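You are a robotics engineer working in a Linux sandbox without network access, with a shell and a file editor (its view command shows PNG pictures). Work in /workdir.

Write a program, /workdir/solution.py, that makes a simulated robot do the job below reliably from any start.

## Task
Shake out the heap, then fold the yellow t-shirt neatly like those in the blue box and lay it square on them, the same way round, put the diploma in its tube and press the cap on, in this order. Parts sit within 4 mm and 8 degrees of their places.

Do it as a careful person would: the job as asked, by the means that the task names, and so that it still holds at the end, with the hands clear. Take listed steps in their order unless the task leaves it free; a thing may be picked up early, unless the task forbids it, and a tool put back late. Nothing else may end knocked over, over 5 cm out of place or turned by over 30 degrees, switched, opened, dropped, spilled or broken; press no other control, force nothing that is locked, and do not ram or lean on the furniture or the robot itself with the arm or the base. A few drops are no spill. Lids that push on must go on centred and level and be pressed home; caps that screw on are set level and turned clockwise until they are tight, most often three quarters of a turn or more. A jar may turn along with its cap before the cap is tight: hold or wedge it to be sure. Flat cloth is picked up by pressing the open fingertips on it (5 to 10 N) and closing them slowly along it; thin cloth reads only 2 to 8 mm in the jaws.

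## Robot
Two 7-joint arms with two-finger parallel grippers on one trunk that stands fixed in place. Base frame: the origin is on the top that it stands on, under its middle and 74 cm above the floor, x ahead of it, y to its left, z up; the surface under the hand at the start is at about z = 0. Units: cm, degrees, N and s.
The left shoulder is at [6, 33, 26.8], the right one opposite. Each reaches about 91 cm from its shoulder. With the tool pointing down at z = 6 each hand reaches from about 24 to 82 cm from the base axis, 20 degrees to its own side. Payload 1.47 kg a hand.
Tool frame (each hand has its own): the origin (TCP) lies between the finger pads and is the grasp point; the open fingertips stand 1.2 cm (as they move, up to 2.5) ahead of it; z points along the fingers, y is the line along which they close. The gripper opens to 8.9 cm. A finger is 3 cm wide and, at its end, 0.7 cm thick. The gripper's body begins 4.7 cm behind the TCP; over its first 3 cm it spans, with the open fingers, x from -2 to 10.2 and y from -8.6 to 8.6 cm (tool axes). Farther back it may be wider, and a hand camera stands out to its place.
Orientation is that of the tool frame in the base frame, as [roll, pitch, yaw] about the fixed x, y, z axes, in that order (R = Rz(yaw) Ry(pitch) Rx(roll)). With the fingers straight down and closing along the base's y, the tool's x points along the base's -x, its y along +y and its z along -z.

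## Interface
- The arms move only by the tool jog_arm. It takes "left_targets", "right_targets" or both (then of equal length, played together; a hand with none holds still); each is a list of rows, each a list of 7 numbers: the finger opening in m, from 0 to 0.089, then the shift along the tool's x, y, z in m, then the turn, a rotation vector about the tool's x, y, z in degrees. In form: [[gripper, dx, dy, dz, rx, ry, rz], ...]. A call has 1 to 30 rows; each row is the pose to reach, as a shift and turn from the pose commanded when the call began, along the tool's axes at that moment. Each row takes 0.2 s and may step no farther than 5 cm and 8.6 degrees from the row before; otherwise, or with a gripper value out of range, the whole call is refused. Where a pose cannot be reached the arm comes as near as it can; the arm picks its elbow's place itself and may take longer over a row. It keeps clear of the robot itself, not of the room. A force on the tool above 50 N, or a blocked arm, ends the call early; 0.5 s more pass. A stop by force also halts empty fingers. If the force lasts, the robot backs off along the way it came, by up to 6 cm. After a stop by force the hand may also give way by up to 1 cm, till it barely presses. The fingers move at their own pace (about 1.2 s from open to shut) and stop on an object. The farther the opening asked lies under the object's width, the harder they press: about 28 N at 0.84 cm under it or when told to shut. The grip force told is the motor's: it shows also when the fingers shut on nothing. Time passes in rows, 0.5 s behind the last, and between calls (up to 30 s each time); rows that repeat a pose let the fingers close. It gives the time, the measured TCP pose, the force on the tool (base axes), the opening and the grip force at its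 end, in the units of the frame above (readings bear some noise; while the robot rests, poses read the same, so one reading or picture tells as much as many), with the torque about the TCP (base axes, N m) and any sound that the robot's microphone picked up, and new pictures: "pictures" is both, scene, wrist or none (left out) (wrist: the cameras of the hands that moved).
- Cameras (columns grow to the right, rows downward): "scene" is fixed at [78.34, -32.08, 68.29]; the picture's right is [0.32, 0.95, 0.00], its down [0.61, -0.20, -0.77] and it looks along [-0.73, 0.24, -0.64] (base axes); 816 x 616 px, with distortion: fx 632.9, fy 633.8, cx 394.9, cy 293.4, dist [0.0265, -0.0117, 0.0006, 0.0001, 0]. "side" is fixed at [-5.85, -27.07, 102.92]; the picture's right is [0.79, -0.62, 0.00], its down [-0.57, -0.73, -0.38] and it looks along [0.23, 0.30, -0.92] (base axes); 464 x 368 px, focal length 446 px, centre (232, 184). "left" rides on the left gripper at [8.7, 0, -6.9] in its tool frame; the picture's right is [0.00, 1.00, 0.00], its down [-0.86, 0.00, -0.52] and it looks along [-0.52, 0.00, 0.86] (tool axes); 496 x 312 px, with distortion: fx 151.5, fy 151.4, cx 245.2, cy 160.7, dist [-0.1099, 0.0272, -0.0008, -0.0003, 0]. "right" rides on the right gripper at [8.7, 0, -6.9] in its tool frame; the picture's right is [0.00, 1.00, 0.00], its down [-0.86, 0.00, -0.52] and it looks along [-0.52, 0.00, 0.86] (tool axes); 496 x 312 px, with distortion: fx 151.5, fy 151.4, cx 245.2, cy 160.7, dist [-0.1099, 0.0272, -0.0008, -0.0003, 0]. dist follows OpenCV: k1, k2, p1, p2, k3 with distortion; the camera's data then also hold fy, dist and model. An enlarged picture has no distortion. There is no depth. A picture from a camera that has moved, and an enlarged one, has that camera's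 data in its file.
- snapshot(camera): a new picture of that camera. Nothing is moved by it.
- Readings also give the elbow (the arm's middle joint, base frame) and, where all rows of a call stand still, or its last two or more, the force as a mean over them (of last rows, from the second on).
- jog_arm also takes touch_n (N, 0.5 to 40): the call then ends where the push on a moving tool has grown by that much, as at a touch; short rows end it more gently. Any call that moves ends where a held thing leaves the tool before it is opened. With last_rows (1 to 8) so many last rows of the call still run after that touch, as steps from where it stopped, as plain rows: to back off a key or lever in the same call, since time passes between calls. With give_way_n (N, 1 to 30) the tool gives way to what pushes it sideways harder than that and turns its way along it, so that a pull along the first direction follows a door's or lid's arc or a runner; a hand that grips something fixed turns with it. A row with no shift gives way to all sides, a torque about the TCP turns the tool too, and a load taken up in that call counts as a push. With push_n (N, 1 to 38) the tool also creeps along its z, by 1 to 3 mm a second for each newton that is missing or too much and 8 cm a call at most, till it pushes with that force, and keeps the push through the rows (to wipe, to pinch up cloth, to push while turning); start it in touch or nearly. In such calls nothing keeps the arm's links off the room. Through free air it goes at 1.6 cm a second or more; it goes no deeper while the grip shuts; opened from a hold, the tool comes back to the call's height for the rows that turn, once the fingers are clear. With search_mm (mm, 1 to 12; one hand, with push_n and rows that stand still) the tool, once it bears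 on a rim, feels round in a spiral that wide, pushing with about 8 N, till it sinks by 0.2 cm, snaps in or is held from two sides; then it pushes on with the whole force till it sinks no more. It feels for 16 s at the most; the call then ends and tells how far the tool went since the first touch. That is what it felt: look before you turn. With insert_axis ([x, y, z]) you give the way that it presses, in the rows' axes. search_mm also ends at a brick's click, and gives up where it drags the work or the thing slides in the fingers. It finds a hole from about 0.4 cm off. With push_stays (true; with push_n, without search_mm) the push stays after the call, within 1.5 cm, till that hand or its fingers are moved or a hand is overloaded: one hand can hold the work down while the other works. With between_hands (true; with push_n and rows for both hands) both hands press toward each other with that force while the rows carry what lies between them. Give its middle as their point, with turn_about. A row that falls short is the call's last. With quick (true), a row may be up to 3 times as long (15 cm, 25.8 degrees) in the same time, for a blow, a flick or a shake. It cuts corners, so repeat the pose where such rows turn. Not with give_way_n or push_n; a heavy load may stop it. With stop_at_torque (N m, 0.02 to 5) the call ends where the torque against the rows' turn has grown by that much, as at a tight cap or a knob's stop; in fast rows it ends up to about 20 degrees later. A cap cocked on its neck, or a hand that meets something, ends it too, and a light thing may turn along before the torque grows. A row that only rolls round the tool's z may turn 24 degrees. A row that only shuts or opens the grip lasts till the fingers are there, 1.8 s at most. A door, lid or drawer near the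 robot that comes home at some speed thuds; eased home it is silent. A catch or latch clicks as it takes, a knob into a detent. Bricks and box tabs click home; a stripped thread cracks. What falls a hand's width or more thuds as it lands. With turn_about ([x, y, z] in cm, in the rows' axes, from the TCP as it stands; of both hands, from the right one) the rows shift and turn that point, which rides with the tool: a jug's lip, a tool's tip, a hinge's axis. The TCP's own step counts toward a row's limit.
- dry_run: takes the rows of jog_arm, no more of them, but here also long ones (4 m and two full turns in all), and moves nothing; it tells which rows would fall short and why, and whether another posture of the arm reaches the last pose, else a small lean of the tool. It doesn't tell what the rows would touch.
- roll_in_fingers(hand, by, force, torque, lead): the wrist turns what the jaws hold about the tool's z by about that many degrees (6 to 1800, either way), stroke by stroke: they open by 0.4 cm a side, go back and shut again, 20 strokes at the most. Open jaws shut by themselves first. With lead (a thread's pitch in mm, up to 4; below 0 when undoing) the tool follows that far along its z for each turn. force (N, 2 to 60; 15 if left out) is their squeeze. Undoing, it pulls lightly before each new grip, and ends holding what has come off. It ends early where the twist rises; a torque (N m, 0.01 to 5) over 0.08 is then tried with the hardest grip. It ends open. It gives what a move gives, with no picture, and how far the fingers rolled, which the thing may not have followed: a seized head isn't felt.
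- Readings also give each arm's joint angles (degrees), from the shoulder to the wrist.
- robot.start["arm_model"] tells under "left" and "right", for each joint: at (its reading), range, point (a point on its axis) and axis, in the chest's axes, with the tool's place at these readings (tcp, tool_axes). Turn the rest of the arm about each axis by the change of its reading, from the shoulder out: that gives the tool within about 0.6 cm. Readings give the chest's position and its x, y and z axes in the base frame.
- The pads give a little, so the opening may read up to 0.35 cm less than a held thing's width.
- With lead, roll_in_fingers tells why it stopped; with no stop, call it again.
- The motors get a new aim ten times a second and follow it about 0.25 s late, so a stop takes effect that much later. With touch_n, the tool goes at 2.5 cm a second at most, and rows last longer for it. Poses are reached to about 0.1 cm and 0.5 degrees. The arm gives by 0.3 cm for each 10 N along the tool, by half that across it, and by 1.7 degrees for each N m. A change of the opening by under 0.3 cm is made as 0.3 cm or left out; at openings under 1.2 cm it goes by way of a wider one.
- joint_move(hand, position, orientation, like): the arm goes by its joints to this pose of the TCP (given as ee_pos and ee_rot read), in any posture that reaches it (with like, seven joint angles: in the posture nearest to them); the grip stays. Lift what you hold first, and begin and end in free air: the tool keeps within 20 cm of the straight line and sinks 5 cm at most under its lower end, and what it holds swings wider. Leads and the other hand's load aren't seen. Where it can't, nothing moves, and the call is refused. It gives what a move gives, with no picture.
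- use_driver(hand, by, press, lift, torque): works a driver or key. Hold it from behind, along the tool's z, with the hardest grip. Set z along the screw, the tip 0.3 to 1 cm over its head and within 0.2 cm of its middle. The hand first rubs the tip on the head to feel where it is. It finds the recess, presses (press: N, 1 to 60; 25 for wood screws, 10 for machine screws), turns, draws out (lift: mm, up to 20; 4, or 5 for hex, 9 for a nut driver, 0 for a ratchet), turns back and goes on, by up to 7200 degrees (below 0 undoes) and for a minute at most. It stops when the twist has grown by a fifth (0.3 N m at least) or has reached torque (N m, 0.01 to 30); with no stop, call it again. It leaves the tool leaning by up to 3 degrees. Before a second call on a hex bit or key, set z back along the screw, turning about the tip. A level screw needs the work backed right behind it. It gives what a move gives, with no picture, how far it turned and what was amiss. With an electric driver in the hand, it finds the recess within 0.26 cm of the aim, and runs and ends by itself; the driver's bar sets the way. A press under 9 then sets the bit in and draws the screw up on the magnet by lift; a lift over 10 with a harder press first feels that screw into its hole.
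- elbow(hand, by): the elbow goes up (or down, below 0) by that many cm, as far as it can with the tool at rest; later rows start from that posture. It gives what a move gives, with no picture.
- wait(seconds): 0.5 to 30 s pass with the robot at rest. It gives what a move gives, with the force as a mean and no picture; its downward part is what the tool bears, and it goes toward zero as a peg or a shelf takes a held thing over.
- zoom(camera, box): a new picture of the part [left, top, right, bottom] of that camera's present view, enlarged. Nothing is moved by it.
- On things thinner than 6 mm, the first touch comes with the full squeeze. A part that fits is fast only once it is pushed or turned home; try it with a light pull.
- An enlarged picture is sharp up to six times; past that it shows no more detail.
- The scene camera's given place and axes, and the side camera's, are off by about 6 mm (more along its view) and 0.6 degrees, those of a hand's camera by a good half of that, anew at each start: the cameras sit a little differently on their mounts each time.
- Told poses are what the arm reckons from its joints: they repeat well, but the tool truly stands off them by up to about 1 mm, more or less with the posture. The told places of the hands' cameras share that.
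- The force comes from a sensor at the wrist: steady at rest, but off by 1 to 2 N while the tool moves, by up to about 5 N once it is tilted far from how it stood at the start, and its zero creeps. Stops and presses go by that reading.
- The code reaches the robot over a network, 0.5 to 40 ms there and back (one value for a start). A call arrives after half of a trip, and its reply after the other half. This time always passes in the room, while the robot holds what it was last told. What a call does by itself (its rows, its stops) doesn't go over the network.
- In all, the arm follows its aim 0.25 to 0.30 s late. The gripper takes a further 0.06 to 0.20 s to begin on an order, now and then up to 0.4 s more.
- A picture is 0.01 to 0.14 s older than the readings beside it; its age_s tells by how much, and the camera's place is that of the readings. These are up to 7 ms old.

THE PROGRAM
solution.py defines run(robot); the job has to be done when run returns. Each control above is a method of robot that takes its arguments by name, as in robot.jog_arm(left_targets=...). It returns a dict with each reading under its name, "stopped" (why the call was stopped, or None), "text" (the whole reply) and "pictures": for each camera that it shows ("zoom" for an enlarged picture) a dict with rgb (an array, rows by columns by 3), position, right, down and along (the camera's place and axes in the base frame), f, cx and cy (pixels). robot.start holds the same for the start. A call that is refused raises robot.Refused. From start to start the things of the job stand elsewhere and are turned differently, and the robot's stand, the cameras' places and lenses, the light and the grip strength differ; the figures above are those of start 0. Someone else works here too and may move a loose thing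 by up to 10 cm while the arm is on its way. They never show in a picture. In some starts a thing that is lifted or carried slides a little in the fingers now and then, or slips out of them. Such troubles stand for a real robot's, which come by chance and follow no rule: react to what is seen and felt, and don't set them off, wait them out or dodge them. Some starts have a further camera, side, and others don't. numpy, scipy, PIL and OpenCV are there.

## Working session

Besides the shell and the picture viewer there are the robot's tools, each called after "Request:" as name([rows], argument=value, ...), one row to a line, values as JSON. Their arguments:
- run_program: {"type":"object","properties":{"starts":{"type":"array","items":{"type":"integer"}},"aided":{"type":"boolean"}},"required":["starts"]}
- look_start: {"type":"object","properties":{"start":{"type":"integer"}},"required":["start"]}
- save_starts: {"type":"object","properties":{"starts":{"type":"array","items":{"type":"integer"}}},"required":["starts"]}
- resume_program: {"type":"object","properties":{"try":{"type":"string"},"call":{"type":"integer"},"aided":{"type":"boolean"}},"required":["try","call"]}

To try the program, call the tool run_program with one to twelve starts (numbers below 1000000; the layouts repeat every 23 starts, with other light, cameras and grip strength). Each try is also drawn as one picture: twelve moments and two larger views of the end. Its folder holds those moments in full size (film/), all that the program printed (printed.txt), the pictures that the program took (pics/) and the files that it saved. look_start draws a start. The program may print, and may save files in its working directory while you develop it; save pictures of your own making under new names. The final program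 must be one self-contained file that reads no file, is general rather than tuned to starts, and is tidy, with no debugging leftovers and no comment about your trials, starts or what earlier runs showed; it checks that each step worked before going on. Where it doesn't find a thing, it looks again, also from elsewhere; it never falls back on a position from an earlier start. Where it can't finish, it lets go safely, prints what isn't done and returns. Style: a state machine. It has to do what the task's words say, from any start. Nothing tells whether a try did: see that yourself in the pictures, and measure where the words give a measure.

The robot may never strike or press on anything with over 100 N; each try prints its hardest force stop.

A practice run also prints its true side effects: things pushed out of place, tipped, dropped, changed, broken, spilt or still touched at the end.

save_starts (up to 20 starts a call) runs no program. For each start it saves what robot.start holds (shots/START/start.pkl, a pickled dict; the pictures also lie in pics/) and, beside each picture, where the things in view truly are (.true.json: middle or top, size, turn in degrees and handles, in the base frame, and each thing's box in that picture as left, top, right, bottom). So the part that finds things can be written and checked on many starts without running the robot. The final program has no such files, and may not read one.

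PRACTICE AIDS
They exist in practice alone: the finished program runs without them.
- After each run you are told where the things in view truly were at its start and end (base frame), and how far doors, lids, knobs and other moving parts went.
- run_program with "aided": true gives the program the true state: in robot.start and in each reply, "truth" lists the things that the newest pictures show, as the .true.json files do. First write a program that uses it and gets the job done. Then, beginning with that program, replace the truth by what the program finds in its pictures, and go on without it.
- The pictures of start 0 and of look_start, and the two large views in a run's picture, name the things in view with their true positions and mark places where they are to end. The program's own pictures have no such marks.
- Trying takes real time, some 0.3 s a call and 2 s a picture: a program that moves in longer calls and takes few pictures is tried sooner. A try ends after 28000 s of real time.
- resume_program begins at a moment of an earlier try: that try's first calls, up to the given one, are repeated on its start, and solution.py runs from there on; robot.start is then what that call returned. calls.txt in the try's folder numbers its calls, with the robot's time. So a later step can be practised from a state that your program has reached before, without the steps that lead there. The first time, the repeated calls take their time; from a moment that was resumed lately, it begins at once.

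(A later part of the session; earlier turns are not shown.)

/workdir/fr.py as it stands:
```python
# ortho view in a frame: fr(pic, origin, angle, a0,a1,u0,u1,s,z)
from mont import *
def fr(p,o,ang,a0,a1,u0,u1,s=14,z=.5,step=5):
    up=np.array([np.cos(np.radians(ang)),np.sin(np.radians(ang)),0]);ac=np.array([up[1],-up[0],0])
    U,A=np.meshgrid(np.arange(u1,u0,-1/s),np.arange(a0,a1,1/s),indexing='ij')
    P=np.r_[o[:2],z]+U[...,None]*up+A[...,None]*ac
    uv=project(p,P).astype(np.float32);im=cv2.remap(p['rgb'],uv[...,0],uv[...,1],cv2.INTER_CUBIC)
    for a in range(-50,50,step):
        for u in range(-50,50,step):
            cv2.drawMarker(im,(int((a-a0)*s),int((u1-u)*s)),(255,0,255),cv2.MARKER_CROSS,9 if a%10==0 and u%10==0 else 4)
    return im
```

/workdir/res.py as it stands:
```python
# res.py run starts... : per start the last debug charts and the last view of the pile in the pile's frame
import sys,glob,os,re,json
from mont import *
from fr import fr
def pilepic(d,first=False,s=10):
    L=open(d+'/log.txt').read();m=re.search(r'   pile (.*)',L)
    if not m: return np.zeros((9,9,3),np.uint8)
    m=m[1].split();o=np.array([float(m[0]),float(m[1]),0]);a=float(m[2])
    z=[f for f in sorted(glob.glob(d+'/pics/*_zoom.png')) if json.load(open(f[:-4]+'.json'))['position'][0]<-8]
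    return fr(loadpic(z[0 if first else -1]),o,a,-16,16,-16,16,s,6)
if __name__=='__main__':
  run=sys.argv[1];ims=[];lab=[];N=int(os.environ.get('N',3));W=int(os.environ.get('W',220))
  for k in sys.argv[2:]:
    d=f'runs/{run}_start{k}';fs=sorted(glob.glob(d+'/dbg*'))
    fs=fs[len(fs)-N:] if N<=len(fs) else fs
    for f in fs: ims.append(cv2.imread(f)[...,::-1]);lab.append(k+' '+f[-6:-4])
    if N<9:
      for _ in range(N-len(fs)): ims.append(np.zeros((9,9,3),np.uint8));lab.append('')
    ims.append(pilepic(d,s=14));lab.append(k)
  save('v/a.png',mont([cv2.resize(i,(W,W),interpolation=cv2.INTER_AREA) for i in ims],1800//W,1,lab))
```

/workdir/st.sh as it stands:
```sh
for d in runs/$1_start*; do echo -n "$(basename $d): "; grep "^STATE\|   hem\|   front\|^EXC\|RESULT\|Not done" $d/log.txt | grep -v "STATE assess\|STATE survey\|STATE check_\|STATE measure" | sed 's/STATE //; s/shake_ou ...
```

Request:
run_program(starts=[46,47,48,49,50,51,52,53,58,60,67,68])

```text
start 46: the program ran to its end; ended at 512 s after 229 calls; force stops 0; side effects: none; picture: runs/022_start46/film.png
truly, at the start (base frame, cm): yellow t-shirt middle [17.8, -11.0, 3.2], its own corners (two of the hem, then the upper outer ends) [[9.9, -11.5, 0.2], [17.1, -10.6, 0.1], [22.7, -20.8, 0.1], [12.3, -3.3, 0.1]], the middle of its top edge [26.2, -13.2, 0.5], 20% lying open; rolled diploma middle [41.0, -18.4, 8.0], turned 0.0 degrees; gold tube cap middle [41.0, -26.9, 1.6], turned 0.0 degrees; blue diploma tube middle [41.0, -9.9, 8.5], turned 0.0 degrees; diploma board middle [41.0, -17.9, 2.3], turned 0.0 degrees
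truly, at the end (base frame, cm): yellow t-shirt middle [-23.5, -12.2, 5.9], its own corners (two of the hem, then the upper outer ends) [[-35.9, -9.0, 2.7], [-21.9, -4.5, 6.6], [-25.2, -7.3, 6.4], [-25.9, -9.0, 5.0]], the middle of its top edge [-27.9, -2.0, 4.7], 29% lying open; rolled diploma middle [41.1, -10.0, 8.4], turned 3.0 degrees; gold tube cap middle [41.1, -9.9, 16.1], turned 1.0 degrees; blue diploma tube middle [41.1, -9.9, 8.5], turned 1.0 degrees; tea towel middle [34.2, 29.2, 2.5], its own corners [[36.4, 26.7, 0.2], [31.9, 42.9, 0.0], [39.6, 34.9, 0.8], [39.0, 15.2, 0.1]], 17% lying open; diploma board middle [41.0, -17.9, 2.3], turned 0.0 degrees

start 47: the program ran to its end; ended at 293 s after 150 calls; force stops 0; side effects: none; picture: runs/022_start47/film.png
truly, at the start (base frame, cm): yellow t-shirt middle [17.2, -12.8, 3.2], its own corners (two of the hem, then the upper outer ends) [[25.1, -12.4, 0.2], [17.9, -13.3, 0.1], [12.2, -3.0, 0.1], [22.7, -20.5, 0.1]], the middle of its top edge [8.8, -10.6, 0.5], 20% lying open; rolled diploma middle [41.0, -18.4, 8.0], turned 0.0 degrees; gold tube cap middle [41.0, -26.9, 1.6], turned 0.0 degrees; blue diploma tube middle [41.0, -9.9, 8.5], turned 0.0 degrees; diploma board middle [41.0, -17.9, 2.3], turned 0.0 degrees
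truly, at the end (base frame, cm): yellow t-shirt middle [-22.8, -13.5, 6.3], its own corners (two of the hem, then the upper outer ends) [[-30.5, -8.0, 4.8], [-21.7, -5.2, 5.1], [-22.1, -8.5, 5.3], [-24.3, -8.9, 6.0]], the middle of its top edge [-26.7, -2.7, 4.8], 26% lying open; rolled diploma middle [41.2, -9.9, 8.4], turned 14.0 degrees; gold tube cap middle [41.1, -9.9, 16.1], turned 1.0 degrees; blue diploma tube middle [41.1, -9.9, 8.5], turned 1.0 degrees; tea towel middle [34.2, 29.2, 2.5], its own corners [[36.4, 26.7, 0.2], [31.9, 42.9, 0.0], [39.7, 35.0, 1.1], [38.9, 15.0, 0.1]], 17% lying open; diploma board middle [41.0, -17.9, 2.3], turned 0.0 degrees

start 48: the program ran to its end; ended at 274 s after 144 calls; force stops 0; side effects: none; picture: runs/022_start48/film.png
truly, at the start (base frame, cm): yellow t-shirt middle [17.2, -12.8, 3.2], its own corners (two of the hem, then the upper outer ends) [[25.1, -12.4, 0.2], [17.9, -13.3, 0.1], [12.2, -3.0, 0.1], [22.7, -20.5, 0.1]], the middle of its top edge [8.8, -10.6, 0.5], 20% lying open; rolled diploma middle [41.0, -18.4, 8.0], turned 0.0 degrees; gold tube cap middle [41.0, -26.9, 1.6], turned 0.0 degrees; blue diploma tube middle [41.0, -9.9, 8.5], turned 0.0 degrees; diploma board middle [41.0, -17.9, 2.3], turned 0.0 degrees
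truly, at the end (base frame, cm): yellow t-shirt middle [-23.5, -18.1, 6.1], its own corners (two of the hem, then the upper outer ends) [[-29.2, -11.3, 6.2], [-24.1, -9.2, 5.8], [-27.9, -12.7, 5.5], [-21.9, -13.9, 6.4]], the middle of its top edge [-27.8, -8.4, 4.7], 26% lying open; rolled diploma middle [41.0, -9.9, 8.4], turned 2.0 degrees; gold tube cap middle [41.0, -9.8, 16.1], turned 2.0 degrees; blue diploma tube middle [41.0, -9.8, 8.5], turned 2.0 degrees; tea towel middle [34.2, 29.2, 2.5], its own corners [[36.4, 26.7, 0.2], [31.9, 42.9, 0.0], [39.7, 35.0, 1.1], [39.0, 15.2, 0.1]], 17% lying open; diploma board middle [41.0, -17.9, 2.3], turned 0.0 degrees

start 49: the program ran to its end; ended at 279 s after 146 calls; force stops 0; side effects: none; picture: runs/022_start49/film.png
truly, at the start (base frame, cm): yellow t-shirt middle [17.2, -12.8, 3.2], its own corners (two of the hem, then the upper outer ends) [[25.1, -12.4, 0.2], [17.9, -13.3, 0.1], [12.2, -3.0, 0.1], [22.7, -20.5, 0.1]], the middle of its top edge [8.8, -10.6, 0.5], 20% lying open; rolled diploma middle [41.0, -18.4, 8.0], turned 0.0 degrees; gold tube cap middle [41.0, -26.9, 1.6], turned 0.0 degrees; blue diploma tube middle [41.0, -9.9, 8.5], turned 0.0 degrees; diploma board middle [41.0, -17.9, 2.3], turned 0.0 degrees
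truly, at the end (base frame, cm): yellow t-shirt middle [-23.4, -18.8, 5.9], its own corners (two of the hem, then the upper outer ends) [[-33.0, -7.8, 3.5], [-19.1, -11.2, 5.4], [-25.2, -15.6, 5.8], [-20.9, -14.2, 5.7]], the middle of its top edge [-20.9, -7.5, 4.7], 29% lying open; rolled diploma middle [40.9, -9.9, 8.4], turned 2.0 degrees; gold tube cap middle [40.9, -9.9, 16.1], turned 3.0 degrees; blue diploma tube middle [40.9, -9.9, 8.5], turned 2.0 degrees; diploma board middle [41.0, -17.9, 2.3], turned 0.0 degrees; tea towel middle [34.2, 29.2, 2.5], its own corners [[36.4, 26.7, 0.2], [31.9, 42.9, 0.0], [39.7, 35.0, 1.3], [39.0, 15.0, 0.1]], 17% lying open

start 50: the program ran to its end; ended at 276 s after 145 calls; force stops 0; side effects: none; picture: runs/022_start50/film.png
truly, at the start (base frame, cm): yellow t-shirt middle [17.8, -11.0, 3.2], its own corners (two of the hem, then the upper outer ends) [[9.9, -11.5, 0.2], [17.1, -10.6, 0.1], [22.7, -20.8, 0.1], [12.3, -3.3, 0.1]], the middle of its top edge [26.2, -13.2, 0.5], 20% lying open; rolled diploma middle [41.0, -18.4, 8.0], turned 0.0 degrees; gold tube cap middle [41.0, -26.9, 1.6], turned 0.0 degrees; blue diploma tube middle [41.0, -9.9, 8.5], turned 0.0 degrees; diploma board middle [41.0, -17.9, 2.3], turned 0.0 degrees
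truly, at the end (base frame, cm): yellow t-shirt middle [-22.6, -15.7, 6.3], its own corners (two of the hem, then the upper outer ends) [[-27.4, -9.7, 6.0], [-24.5, -6.3, 5.4], [-27.0, -12.6, 7.1], [-20.2, -11.7, 5.9]], the middle of its top edge [-26.6, -5.9, 4.7], 25% lying open; rolled diploma middle [41.1, -9.8, 8.4], turned 0.0 degrees; gold tube cap middle [41.1, -9.9, 16.1], turned 1.0 degrees; blue diploma tube middle [41.1, -9.9, 8.5], turned 0.0 degrees; tea towel middle [34.2, 29.2, 2.5], its own corners [[36.4, 26.7, 0.2], [31.9, 42.9, 0.0], [39.6, 34.8, 0.7], [38.9, 15.0, 0.1]], 17% lying open; diploma board middle [41.0, -17.9, 2.3], turned 0.0 degrees

start 51: the program ran to its end; ended at 332 s after 150 calls; force stops 0; side effects: none; picture: runs/022_start51/film.png
truly, at the start (base frame, cm): yellow t-shirt middle [17.8, -11.0, 3.2], its own corners (two of the hem, then the upper outer ends) [[9.9, -11.5, 0.2], [17.1, -10.6, 0.1], [22.7, -20.8, 0.1], [12.3, -3.3, 0.1]], the middle of its top edge [26.2, -13.2, 0.5], 20% lying open; rolled diploma middle [41.0, -18.4, 8.0], turned 0.0 degrees; gold tube cap middle [41.0, -26.9, 1.6], turned 0.0 degrees; blue diploma tube middle [41.0, -9.9, 8.5], turned 0.0 degrees; diploma board middle [41.0, -17.9, 2.3], turned 0.0 degrees
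truly, at the end (base frame, cm): yellow t-shirt middle [-23.4, -19.3, 6.1], its own corners (two of the hem, then the upper outer ends) [[-29.4, -11.4, 5.5], [-23.6, -10.2, 5.4], [-26.6, -13.9, 5.2], [-23.2, -17.5, 6.9]], the middle of its top edge [-27.0, -8.8, 4.7], 25% lying open; rolled diploma middle [41.0, -9.9, 8.4], turned 3.0 degrees; gold tube cap middle [40.9, -9.9, 16.1], turned 2.0 degrees; blue diploma tube middle [40.9, -9.9, 8.5], turned 2.0 degrees; tea towel middle [34.2, 29.2, 2.5], its own corners [[36.4, 26.7, 0.2], [31.9, 42.9, 0.0], [39.7, 34.9, 1.1], [39.0, 15.2, 0.1]], 17% lying open; diploma board middle [41.0, -17.9, 2.3], turned 0.0 degrees

start 52: the program ran to its end; ended at 284 s after 145 calls; force stops 0; side effects: none; picture: runs/022_start52/film.png
truly, at the start (base frame, cm): yellow t-shirt middle [17.2, -12.8, 3.2], its own corners (two of the hem, then the upper outer ends) [[25.1, -12.4, 0.2], [17.9, -13.3, 0.1], [12.2, -3.0, 0.1], [22.7, -20.5, 0.1]], the middle of its top edge [8.8, -10.6, 0.5], 20% lying open; rolled diploma middle [41.0, -18.4, 8.0], turned 0.0 degrees; gold tube cap middle [41.0, -26.9, 1.6], turned 0.0 degrees; blue diploma tube middle [41.0, -9.9, 8.5], turned 0.0 degrees; diploma board middle [41.0, -17.9, 2.3], turned 0.0 degrees
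truly, at the end (base frame, cm): yellow t-shirt middle [-26.0, -18.9, 6.3], its own corners (two of the hem, then the upper outer ends) [[-27.9, -8.3, 5.3], [-22.2, -11.8, 5.6], [-26.3, -16.9, 5.8], [-21.3, -16.5, 8.0]], the middle of its top edge [-23.8, -8.3, 4.7], 25% lying open; rolled diploma middle [41.2, -9.9, 8.4], turned 3.0 degrees; gold tube cap middle [41.1, -9.9, 16.1], turned 7.0 degrees; blue diploma tube middle [41.1, -9.9, 8.5], turned 3.0 degrees; tea towel middle [34.2, 29.2, 2.5], its own corners [[36.4, 26.7, 0.2], [31.9, 42.9, 0.0], [39.6, 35.0, 1.1], [39.0, 15.2, 0.1]], 17% lying open; diploma board middle [41.0, -17.9, 2.3], turned 0.0 degrees

start 53: the program ran to its end; ended at 289 s after 147 calls; force stops 0; side effects: none; picture: runs/022_start53/film.png
truly, at the start (base frame, cm): yellow t-shirt middle [17.8, -11.0, 3.2], its own corners (two of the hem, then the upper outer ends) [[9.9, -11.5, 0.2], [17.1, -10.6, 0.1], [22.7, -20.8, 0.1], [12.3, -3.3, 0.1]], the middle of its top edge [26.2, -13.2, 0.5], 20% lying open; rolled diploma middle [41.0, -18.4, 8.0], turned 0.0 degrees; gold tube cap middle [41.0, -26.9, 1.6], turned 0.0 degrees; blue diploma tube middle [41.0, -9.9, 8.5], turned 0.0 degrees; diploma board middle [41.0, -17.9, 2.3], turned 0.0 degrees
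truly, at the end (base frame, cm): yellow t-shirt middle [-24.1, -16.1, 6.1], its own corners (two of the hem, then the upper outer ends) [[-27.1, -7.6, 6.1], [-21.7, -6.4, 6.0], [-28.5, -11.8, 5.4], [-22.6, -12.9, 5.8]], the middle of its top edge [-24.5, -5.5, 4.9], 25% lying open; rolled diploma middle [41.0, -9.9, 8.4], turned 2.0 degrees; gold tube cap middle [41.1, -9.9, 16.1], turned 3.0 degrees; blue diploma tube middle [41.1, -9.9, 8.5], turned 2.0 degrees; tea towel middle [34.2, 29.2, 2.6], its own corners [[36.4, 26.7, 0.2], [31.9, 42.9, 0.0], [39.6, 35.0, 0.8], [39.0, 15.1, 0.1]], 17% lying open; diploma board middle [41.0, -17.9, 2.3], turned 0.0 degrees

start 58: the program ran to its end; ended at 290 s after 151 calls; force stops 0; side effects: none; picture: runs/022_start58/film.png
truly, at the start (base frame, cm): yellow t-shirt middle [17.2, -12.8, 3.2], its own corners (two of the hem, then the upper outer ends) [[25.1, -12.4, 0.2], [17.9, -13.3, 0.1], [12.2, -3.0, 0.1], [22.7, -20.5, 0.1]], the middle of its top edge [8.8, -10.6, 0.5], 20% lying open; rolled diploma middle [41.0, -18.4, 8.0], turned 0.0 degrees; gold tube cap middle [41.0, -26.9, 1.6], turned 0.0 degrees; blue diploma tube middle [41.0, -9.9, 8.5], turned 0.0 degrees; diploma board middle [41.0, -17.9, 2.3], turned 0.0 degrees
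truly, at the end (base frame, cm): yellow t-shirt middle [-25.6, -19.0, 6.2], its own corners (two of the hem, then the upper outer ends) [[-26.9, -9.4, 4.7], [-19.6, -13.0, 4.8], [-24.9, -13.2, 6.1], [-22.9, -15.6, 6.7]], the middle of its top edge [-23.2, -8.3, 4.7], 27% lying open; rolled diploma middle [41.0, -9.9, 8.4], turned 0.0 degrees; gold tube cap middle [41.1, -9.9, 16.1], turned 1.0 degrees; blue diploma tube middle [41.1, -9.9, 8.5], turned 1.0 degrees; diploma board middle [41.0, -17.9, 2.3], turned 0.0 degrees; tea towel middle [34.1, 29.2, 2.5], its own corners [[36.4, 26.7, 0.2], [31.9, 42.9, 0.0], [39.7, 35.0, 1.2], [39.0, 15.1, 0.1]], 17% lying open

start 60: the program ran to its end; ended at 299 s after 157 calls; force stops 0; side effects: none; picture: runs/022_start60/film.png
truly, at the start (base frame, cm): yellow t-shirt middle [17.2, -12.8, 3.2], its own corners (two of the hem, then the upper outer ends) [[25.1, -12.4, 0.2], [17.9, -13.3, 0.1], [12.2, -3.0, 0.1], [22.7, -20.5, 0.1]], the middle of its top edge [8.8, -10.6, 0.5], 20% lying open; rolled diploma middle [41.0, -18.4, 8.0], turned 0.0 degrees; gold tube cap middle [41.0, -26.9, 1.6], turned 0.0 degrees; blue diploma tube middle [41.0, -9.9, 8.5], turned 0.0 degrees; diploma board middle [41.0, -17.9, 2.3], turned 0.0 degrees
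truly, at the end (base frame, cm): yellow t-shirt middle [-26.6, -20.0, 6.4], its own corners (two of the hem, then the upper outer ends) [[-34.3, -9.8, 5.5], [-24.5, -13.5, 5.0], [-30.4, -14.3, 6.8], [-21.5, -14.9, 5.3]], the middle of its top edge [-28.5, -9.5, 4.7], 25% lying open; rolled diploma middle [41.0, -10.1, 8.4], turned -7.0 degrees; gold tube cap middle [41.0, -10.0, 16.1], turned 2.0 degrees; blue diploma tube middle [41.0, -10.0, 8.5], turned 2.0 degrees; diploma board middle [41.0, -17.9, 2.3], turned 0.0 degrees; tea towel middle [34.1, 29.2, 2.5], its own corners [[36.4, 26.7, 0.2], [31.9, 42.9, 0.0], [39.7, 35.0, 1.3], [39.0, 15.1, 0.1]], 17% lying open

start 67: the program ran to its end; ended at 300 s after 152 calls; force stops 0; side effects: none; picture: runs/022_start67/film.png
truly, at the start (base frame, cm): yellow t-shirt middle [17.2, -12.8, 3.2], its own corners (two of the hem, then the upper outer ends) [[25.1, -12.4, 0.2], [17.9, -13.3, 0.1], [12.2, -3.0, 0.1], [22.7, -20.5, 0.1]], the middle of its top edge [8.8, -10.6, 0.5], 20% lying open; rolled diploma middle [41.0, -18.4, 8.0], turned 0.0 degrees; gold tube cap middle [41.0, -26.9, 1.6], turned 0.0 degrees; blue diploma tube middle [41.0, -9.9, 8.5], turned 0.0 degrees; diploma board middle [41.0, -17.9, 2.3], turned 0.0 degrees
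truly, at the end (base frame, cm): yellow t-shirt middle [-24.9, -20.3, 6.2], its own corners (two of the hem, then the upper outer ends) [[-30.1, -12.7, 5.3], [-23.9, -11.4, 5.3], [-28.4, -16.2, 6.4], [-21.8, -16.4, 7.4]], the middle of its top edge [-27.1, -9.6, 4.7], 26% lying open; rolled diploma middle [41.1, -9.9, 8.4], turned 2.0 degrees; gold tube cap middle [41.0, -9.9, 16.1], turned -8.0 degrees; blue diploma tube middle [41.0, -9.9, 8.5], turned 1.0 degrees; tea towel middle [34.2, 29.1, 2.5], its own corners [[36.4, 26.7, 0.2], [31.9, 42.9, 0.0], [39.7, 35.0, 1.1], [39.0, 15.1, 0.1]], 17% lying open; diploma board middle [41.0, -17.9, 2.3], turned 0.0 degrees

start 68: the program ran to its end; ended at 279 s after 152 calls; force stops 0; side effects: none; picture: runs/022_start68/film.png
truly, at the start (base frame, cm): yellow t-shirt middle [17.2, -12.8, 3.2], its own corners (two of the hem, then the upper outer ends) [[25.1, -12.4, 0.2], [17.9, -13.3, 0.1], [12.2, -3.0, 0.1], [22.7, -20.5, 0.1]], the middle of its top edge [8.8, -10.6, 0.5], 20% lying open; rolled diploma middle [41.0, -18.4, 8.0], turned 0.0 degrees; gold tube cap middle [41.0, -26.9, 1.6], turned 0.0 degrees; blue diploma tube middle [41.0, -9.9, 8.5], turned 0.0 degrees; diploma board middle [41.0, -17.9, 2.3], turned 0.0 degrees
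truly, at the end (base frame, cm): yellow t-shirt middle [-23.3, -17.9, 6.3], its own corners (two of the hem, then the upper outer ends) [[-31.6, -9.4, 6.0], [-20.7, -10.6, 5.3], [-25.3, -11.9, 5.6], [-24.7, -14.3, 6.1]], the middle of its top edge [-24.8, -6.7, 4.7], 27% lying open; rolled diploma middle [41.1, -9.8, 8.4], turned 0.0 degrees; gold tube cap middle [41.1, -9.9, 16.1], turned 1.0 degrees; blue diploma tube middle [41.1, -9.9, 8.5], turned 0.0 degrees; diploma board middle [41.0, -17.9, 2.3], turned 0.0 degrees; tea towel middle [34.3, 29.1, 2.5], its own corners [[36.4, 26.7, 0.2], [31.9, 42.9, 0.0], [39.7, 34.9, 0.7], [39.0, 15.0, 0.1]], 17% lying open
```

```bash
cd /workdir; sh st.sh 022; N=0 W=300 python res.py 022 46 47 48 49 50 51 52 53 58 60 67 68; wc -l src/*.py
```

```text
022_start46: h25,2.85,279 SO f1.0,38 h10,0.48,586 SP h-88,0.37,1382 SO f1.0,30 h2,0.82,834 SP h-87,0.62,1131 SP h-86,0.86,1116 SO f-1.0,31 h-177,0.36,791 SP FF FN stack [-0.6,-0.2,-5.9,18.9,21.7,2.5,1.3,-0.3,0.7,-2.5] ID CAP 

022_start47: h29,2.54,285 SO f1.0,39 h4,0.49,726 SP FF FN stack [-0.0,-0.0,0.5,16.5,22.3,0.8,1.2,1.6,0.3,-2.4] ID CAP 

022_start48: h29,2.52,290 SO f1.0,38 h7,0.51,711 SP FF FN stack [0.5,-0.3,0.8,17.5,22.1,1.8,1.0,-0.6,0.2,-2.9] ID CAP 

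022_start49: h28,2.53,288 SO f1.0,38 h2,0.4,717 SP FF FN stack [-0.2,-0.2,-2.4,18.3,22.4,2.2,1.2,0.8,0.8,-2.6] ID CAP 

022_start50: h24,2.86,280 SO f-1.0,39 h-181,0.4,707 SP FF FN stack [0.1,-0.3,0.0,16.8,22.2,1.0,1.0,0.2,0.2,-3.0] ID CAP 

022_start51: h20,2.88,278 SO f-1.0,40 h-178,0.24,731 SP FF FN stack [0.1,-0.1,0.0,16.7,22.1,0.6,1.0,-0.2,0.1,-2.8] ID CAP 

022_start52: h30,2.44,299 SO f1.0,39 h2,0.5,743 SP FF FN stack [0.6,-1.1,-0.2,17.6,22.3,1.4,1.6,-0.3,1.7,-3.6] ID CAP 

022_start53: h24,2.86,281 SO f-1.0,39 h-179,0.36,719 SP FF FN stack [0.0,-0.2,-1.9,17.1,21.8,1.0,0.8,-0.1,-0.3,-2.9] ID CAP 

022_start58: h29,2.46,292 SO f1.0,41 h-1,0.5,751 SP FF FN stack [0.2,-0.3,-5.3,17.5,21.9,2.4,0.8,-1.2,-0.7,-2.7] ID CAP 

022_start60: h29,2.47,290 SO f1.0,41 h1,0.48,709 SP FF FN FF stack [-0.1,-0.2,-2.0,16.7,22.1,0.7,0.9,-1.1,-0.8,-2.4] ID CAP 

022_start67: h28,2.45,294 SO f1.0,39 h6,1.29,704 SP FF FN stack [0.3,-0.7,-2.1,17.5,22.2,1.7,1.2,-0.4,0.8,-2.7] ID CAP press_cap 

022_start68: h28,2.49,292 SO f1.0,38 h5,1.18,722 SP FF FN stack [0.7,-0.2,-1.5,17.8,22.4,1.9,1.1,-0.7,0.3,-2.9] ID CAP 

   204 src/a_motion.py
   387 src/b_hands.py
   142 src/c_see.py
   172 src/c_shirt.py
   573 src/d_job.py
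    30 src/dev.py
    45 src/dev2.py
    18 src/e1.py
    24 src/e2.py
    46 src/e3.py
    15 src/e4.py
    37 src/e5.py
    16 src/e6.py
    37 src/e7.py
    23 src/e8.py
     6 src/ids.py
    29 src/kin0.py
    61 src/lib0.py
    17 src/lib1.py
     2 src/nocloth.py
   317 src/old_job1.py
   369 src/old_job2.py
   397 src/old_job3.py
   408 src/old_job4.py
   506 src/old_job5.py
   526 src/old_job6.py
   582 src/old_job7.py
   118 src/old_shirt.py
    14 src/x2.py
    57 src/x_rig.py
  5178 total
```

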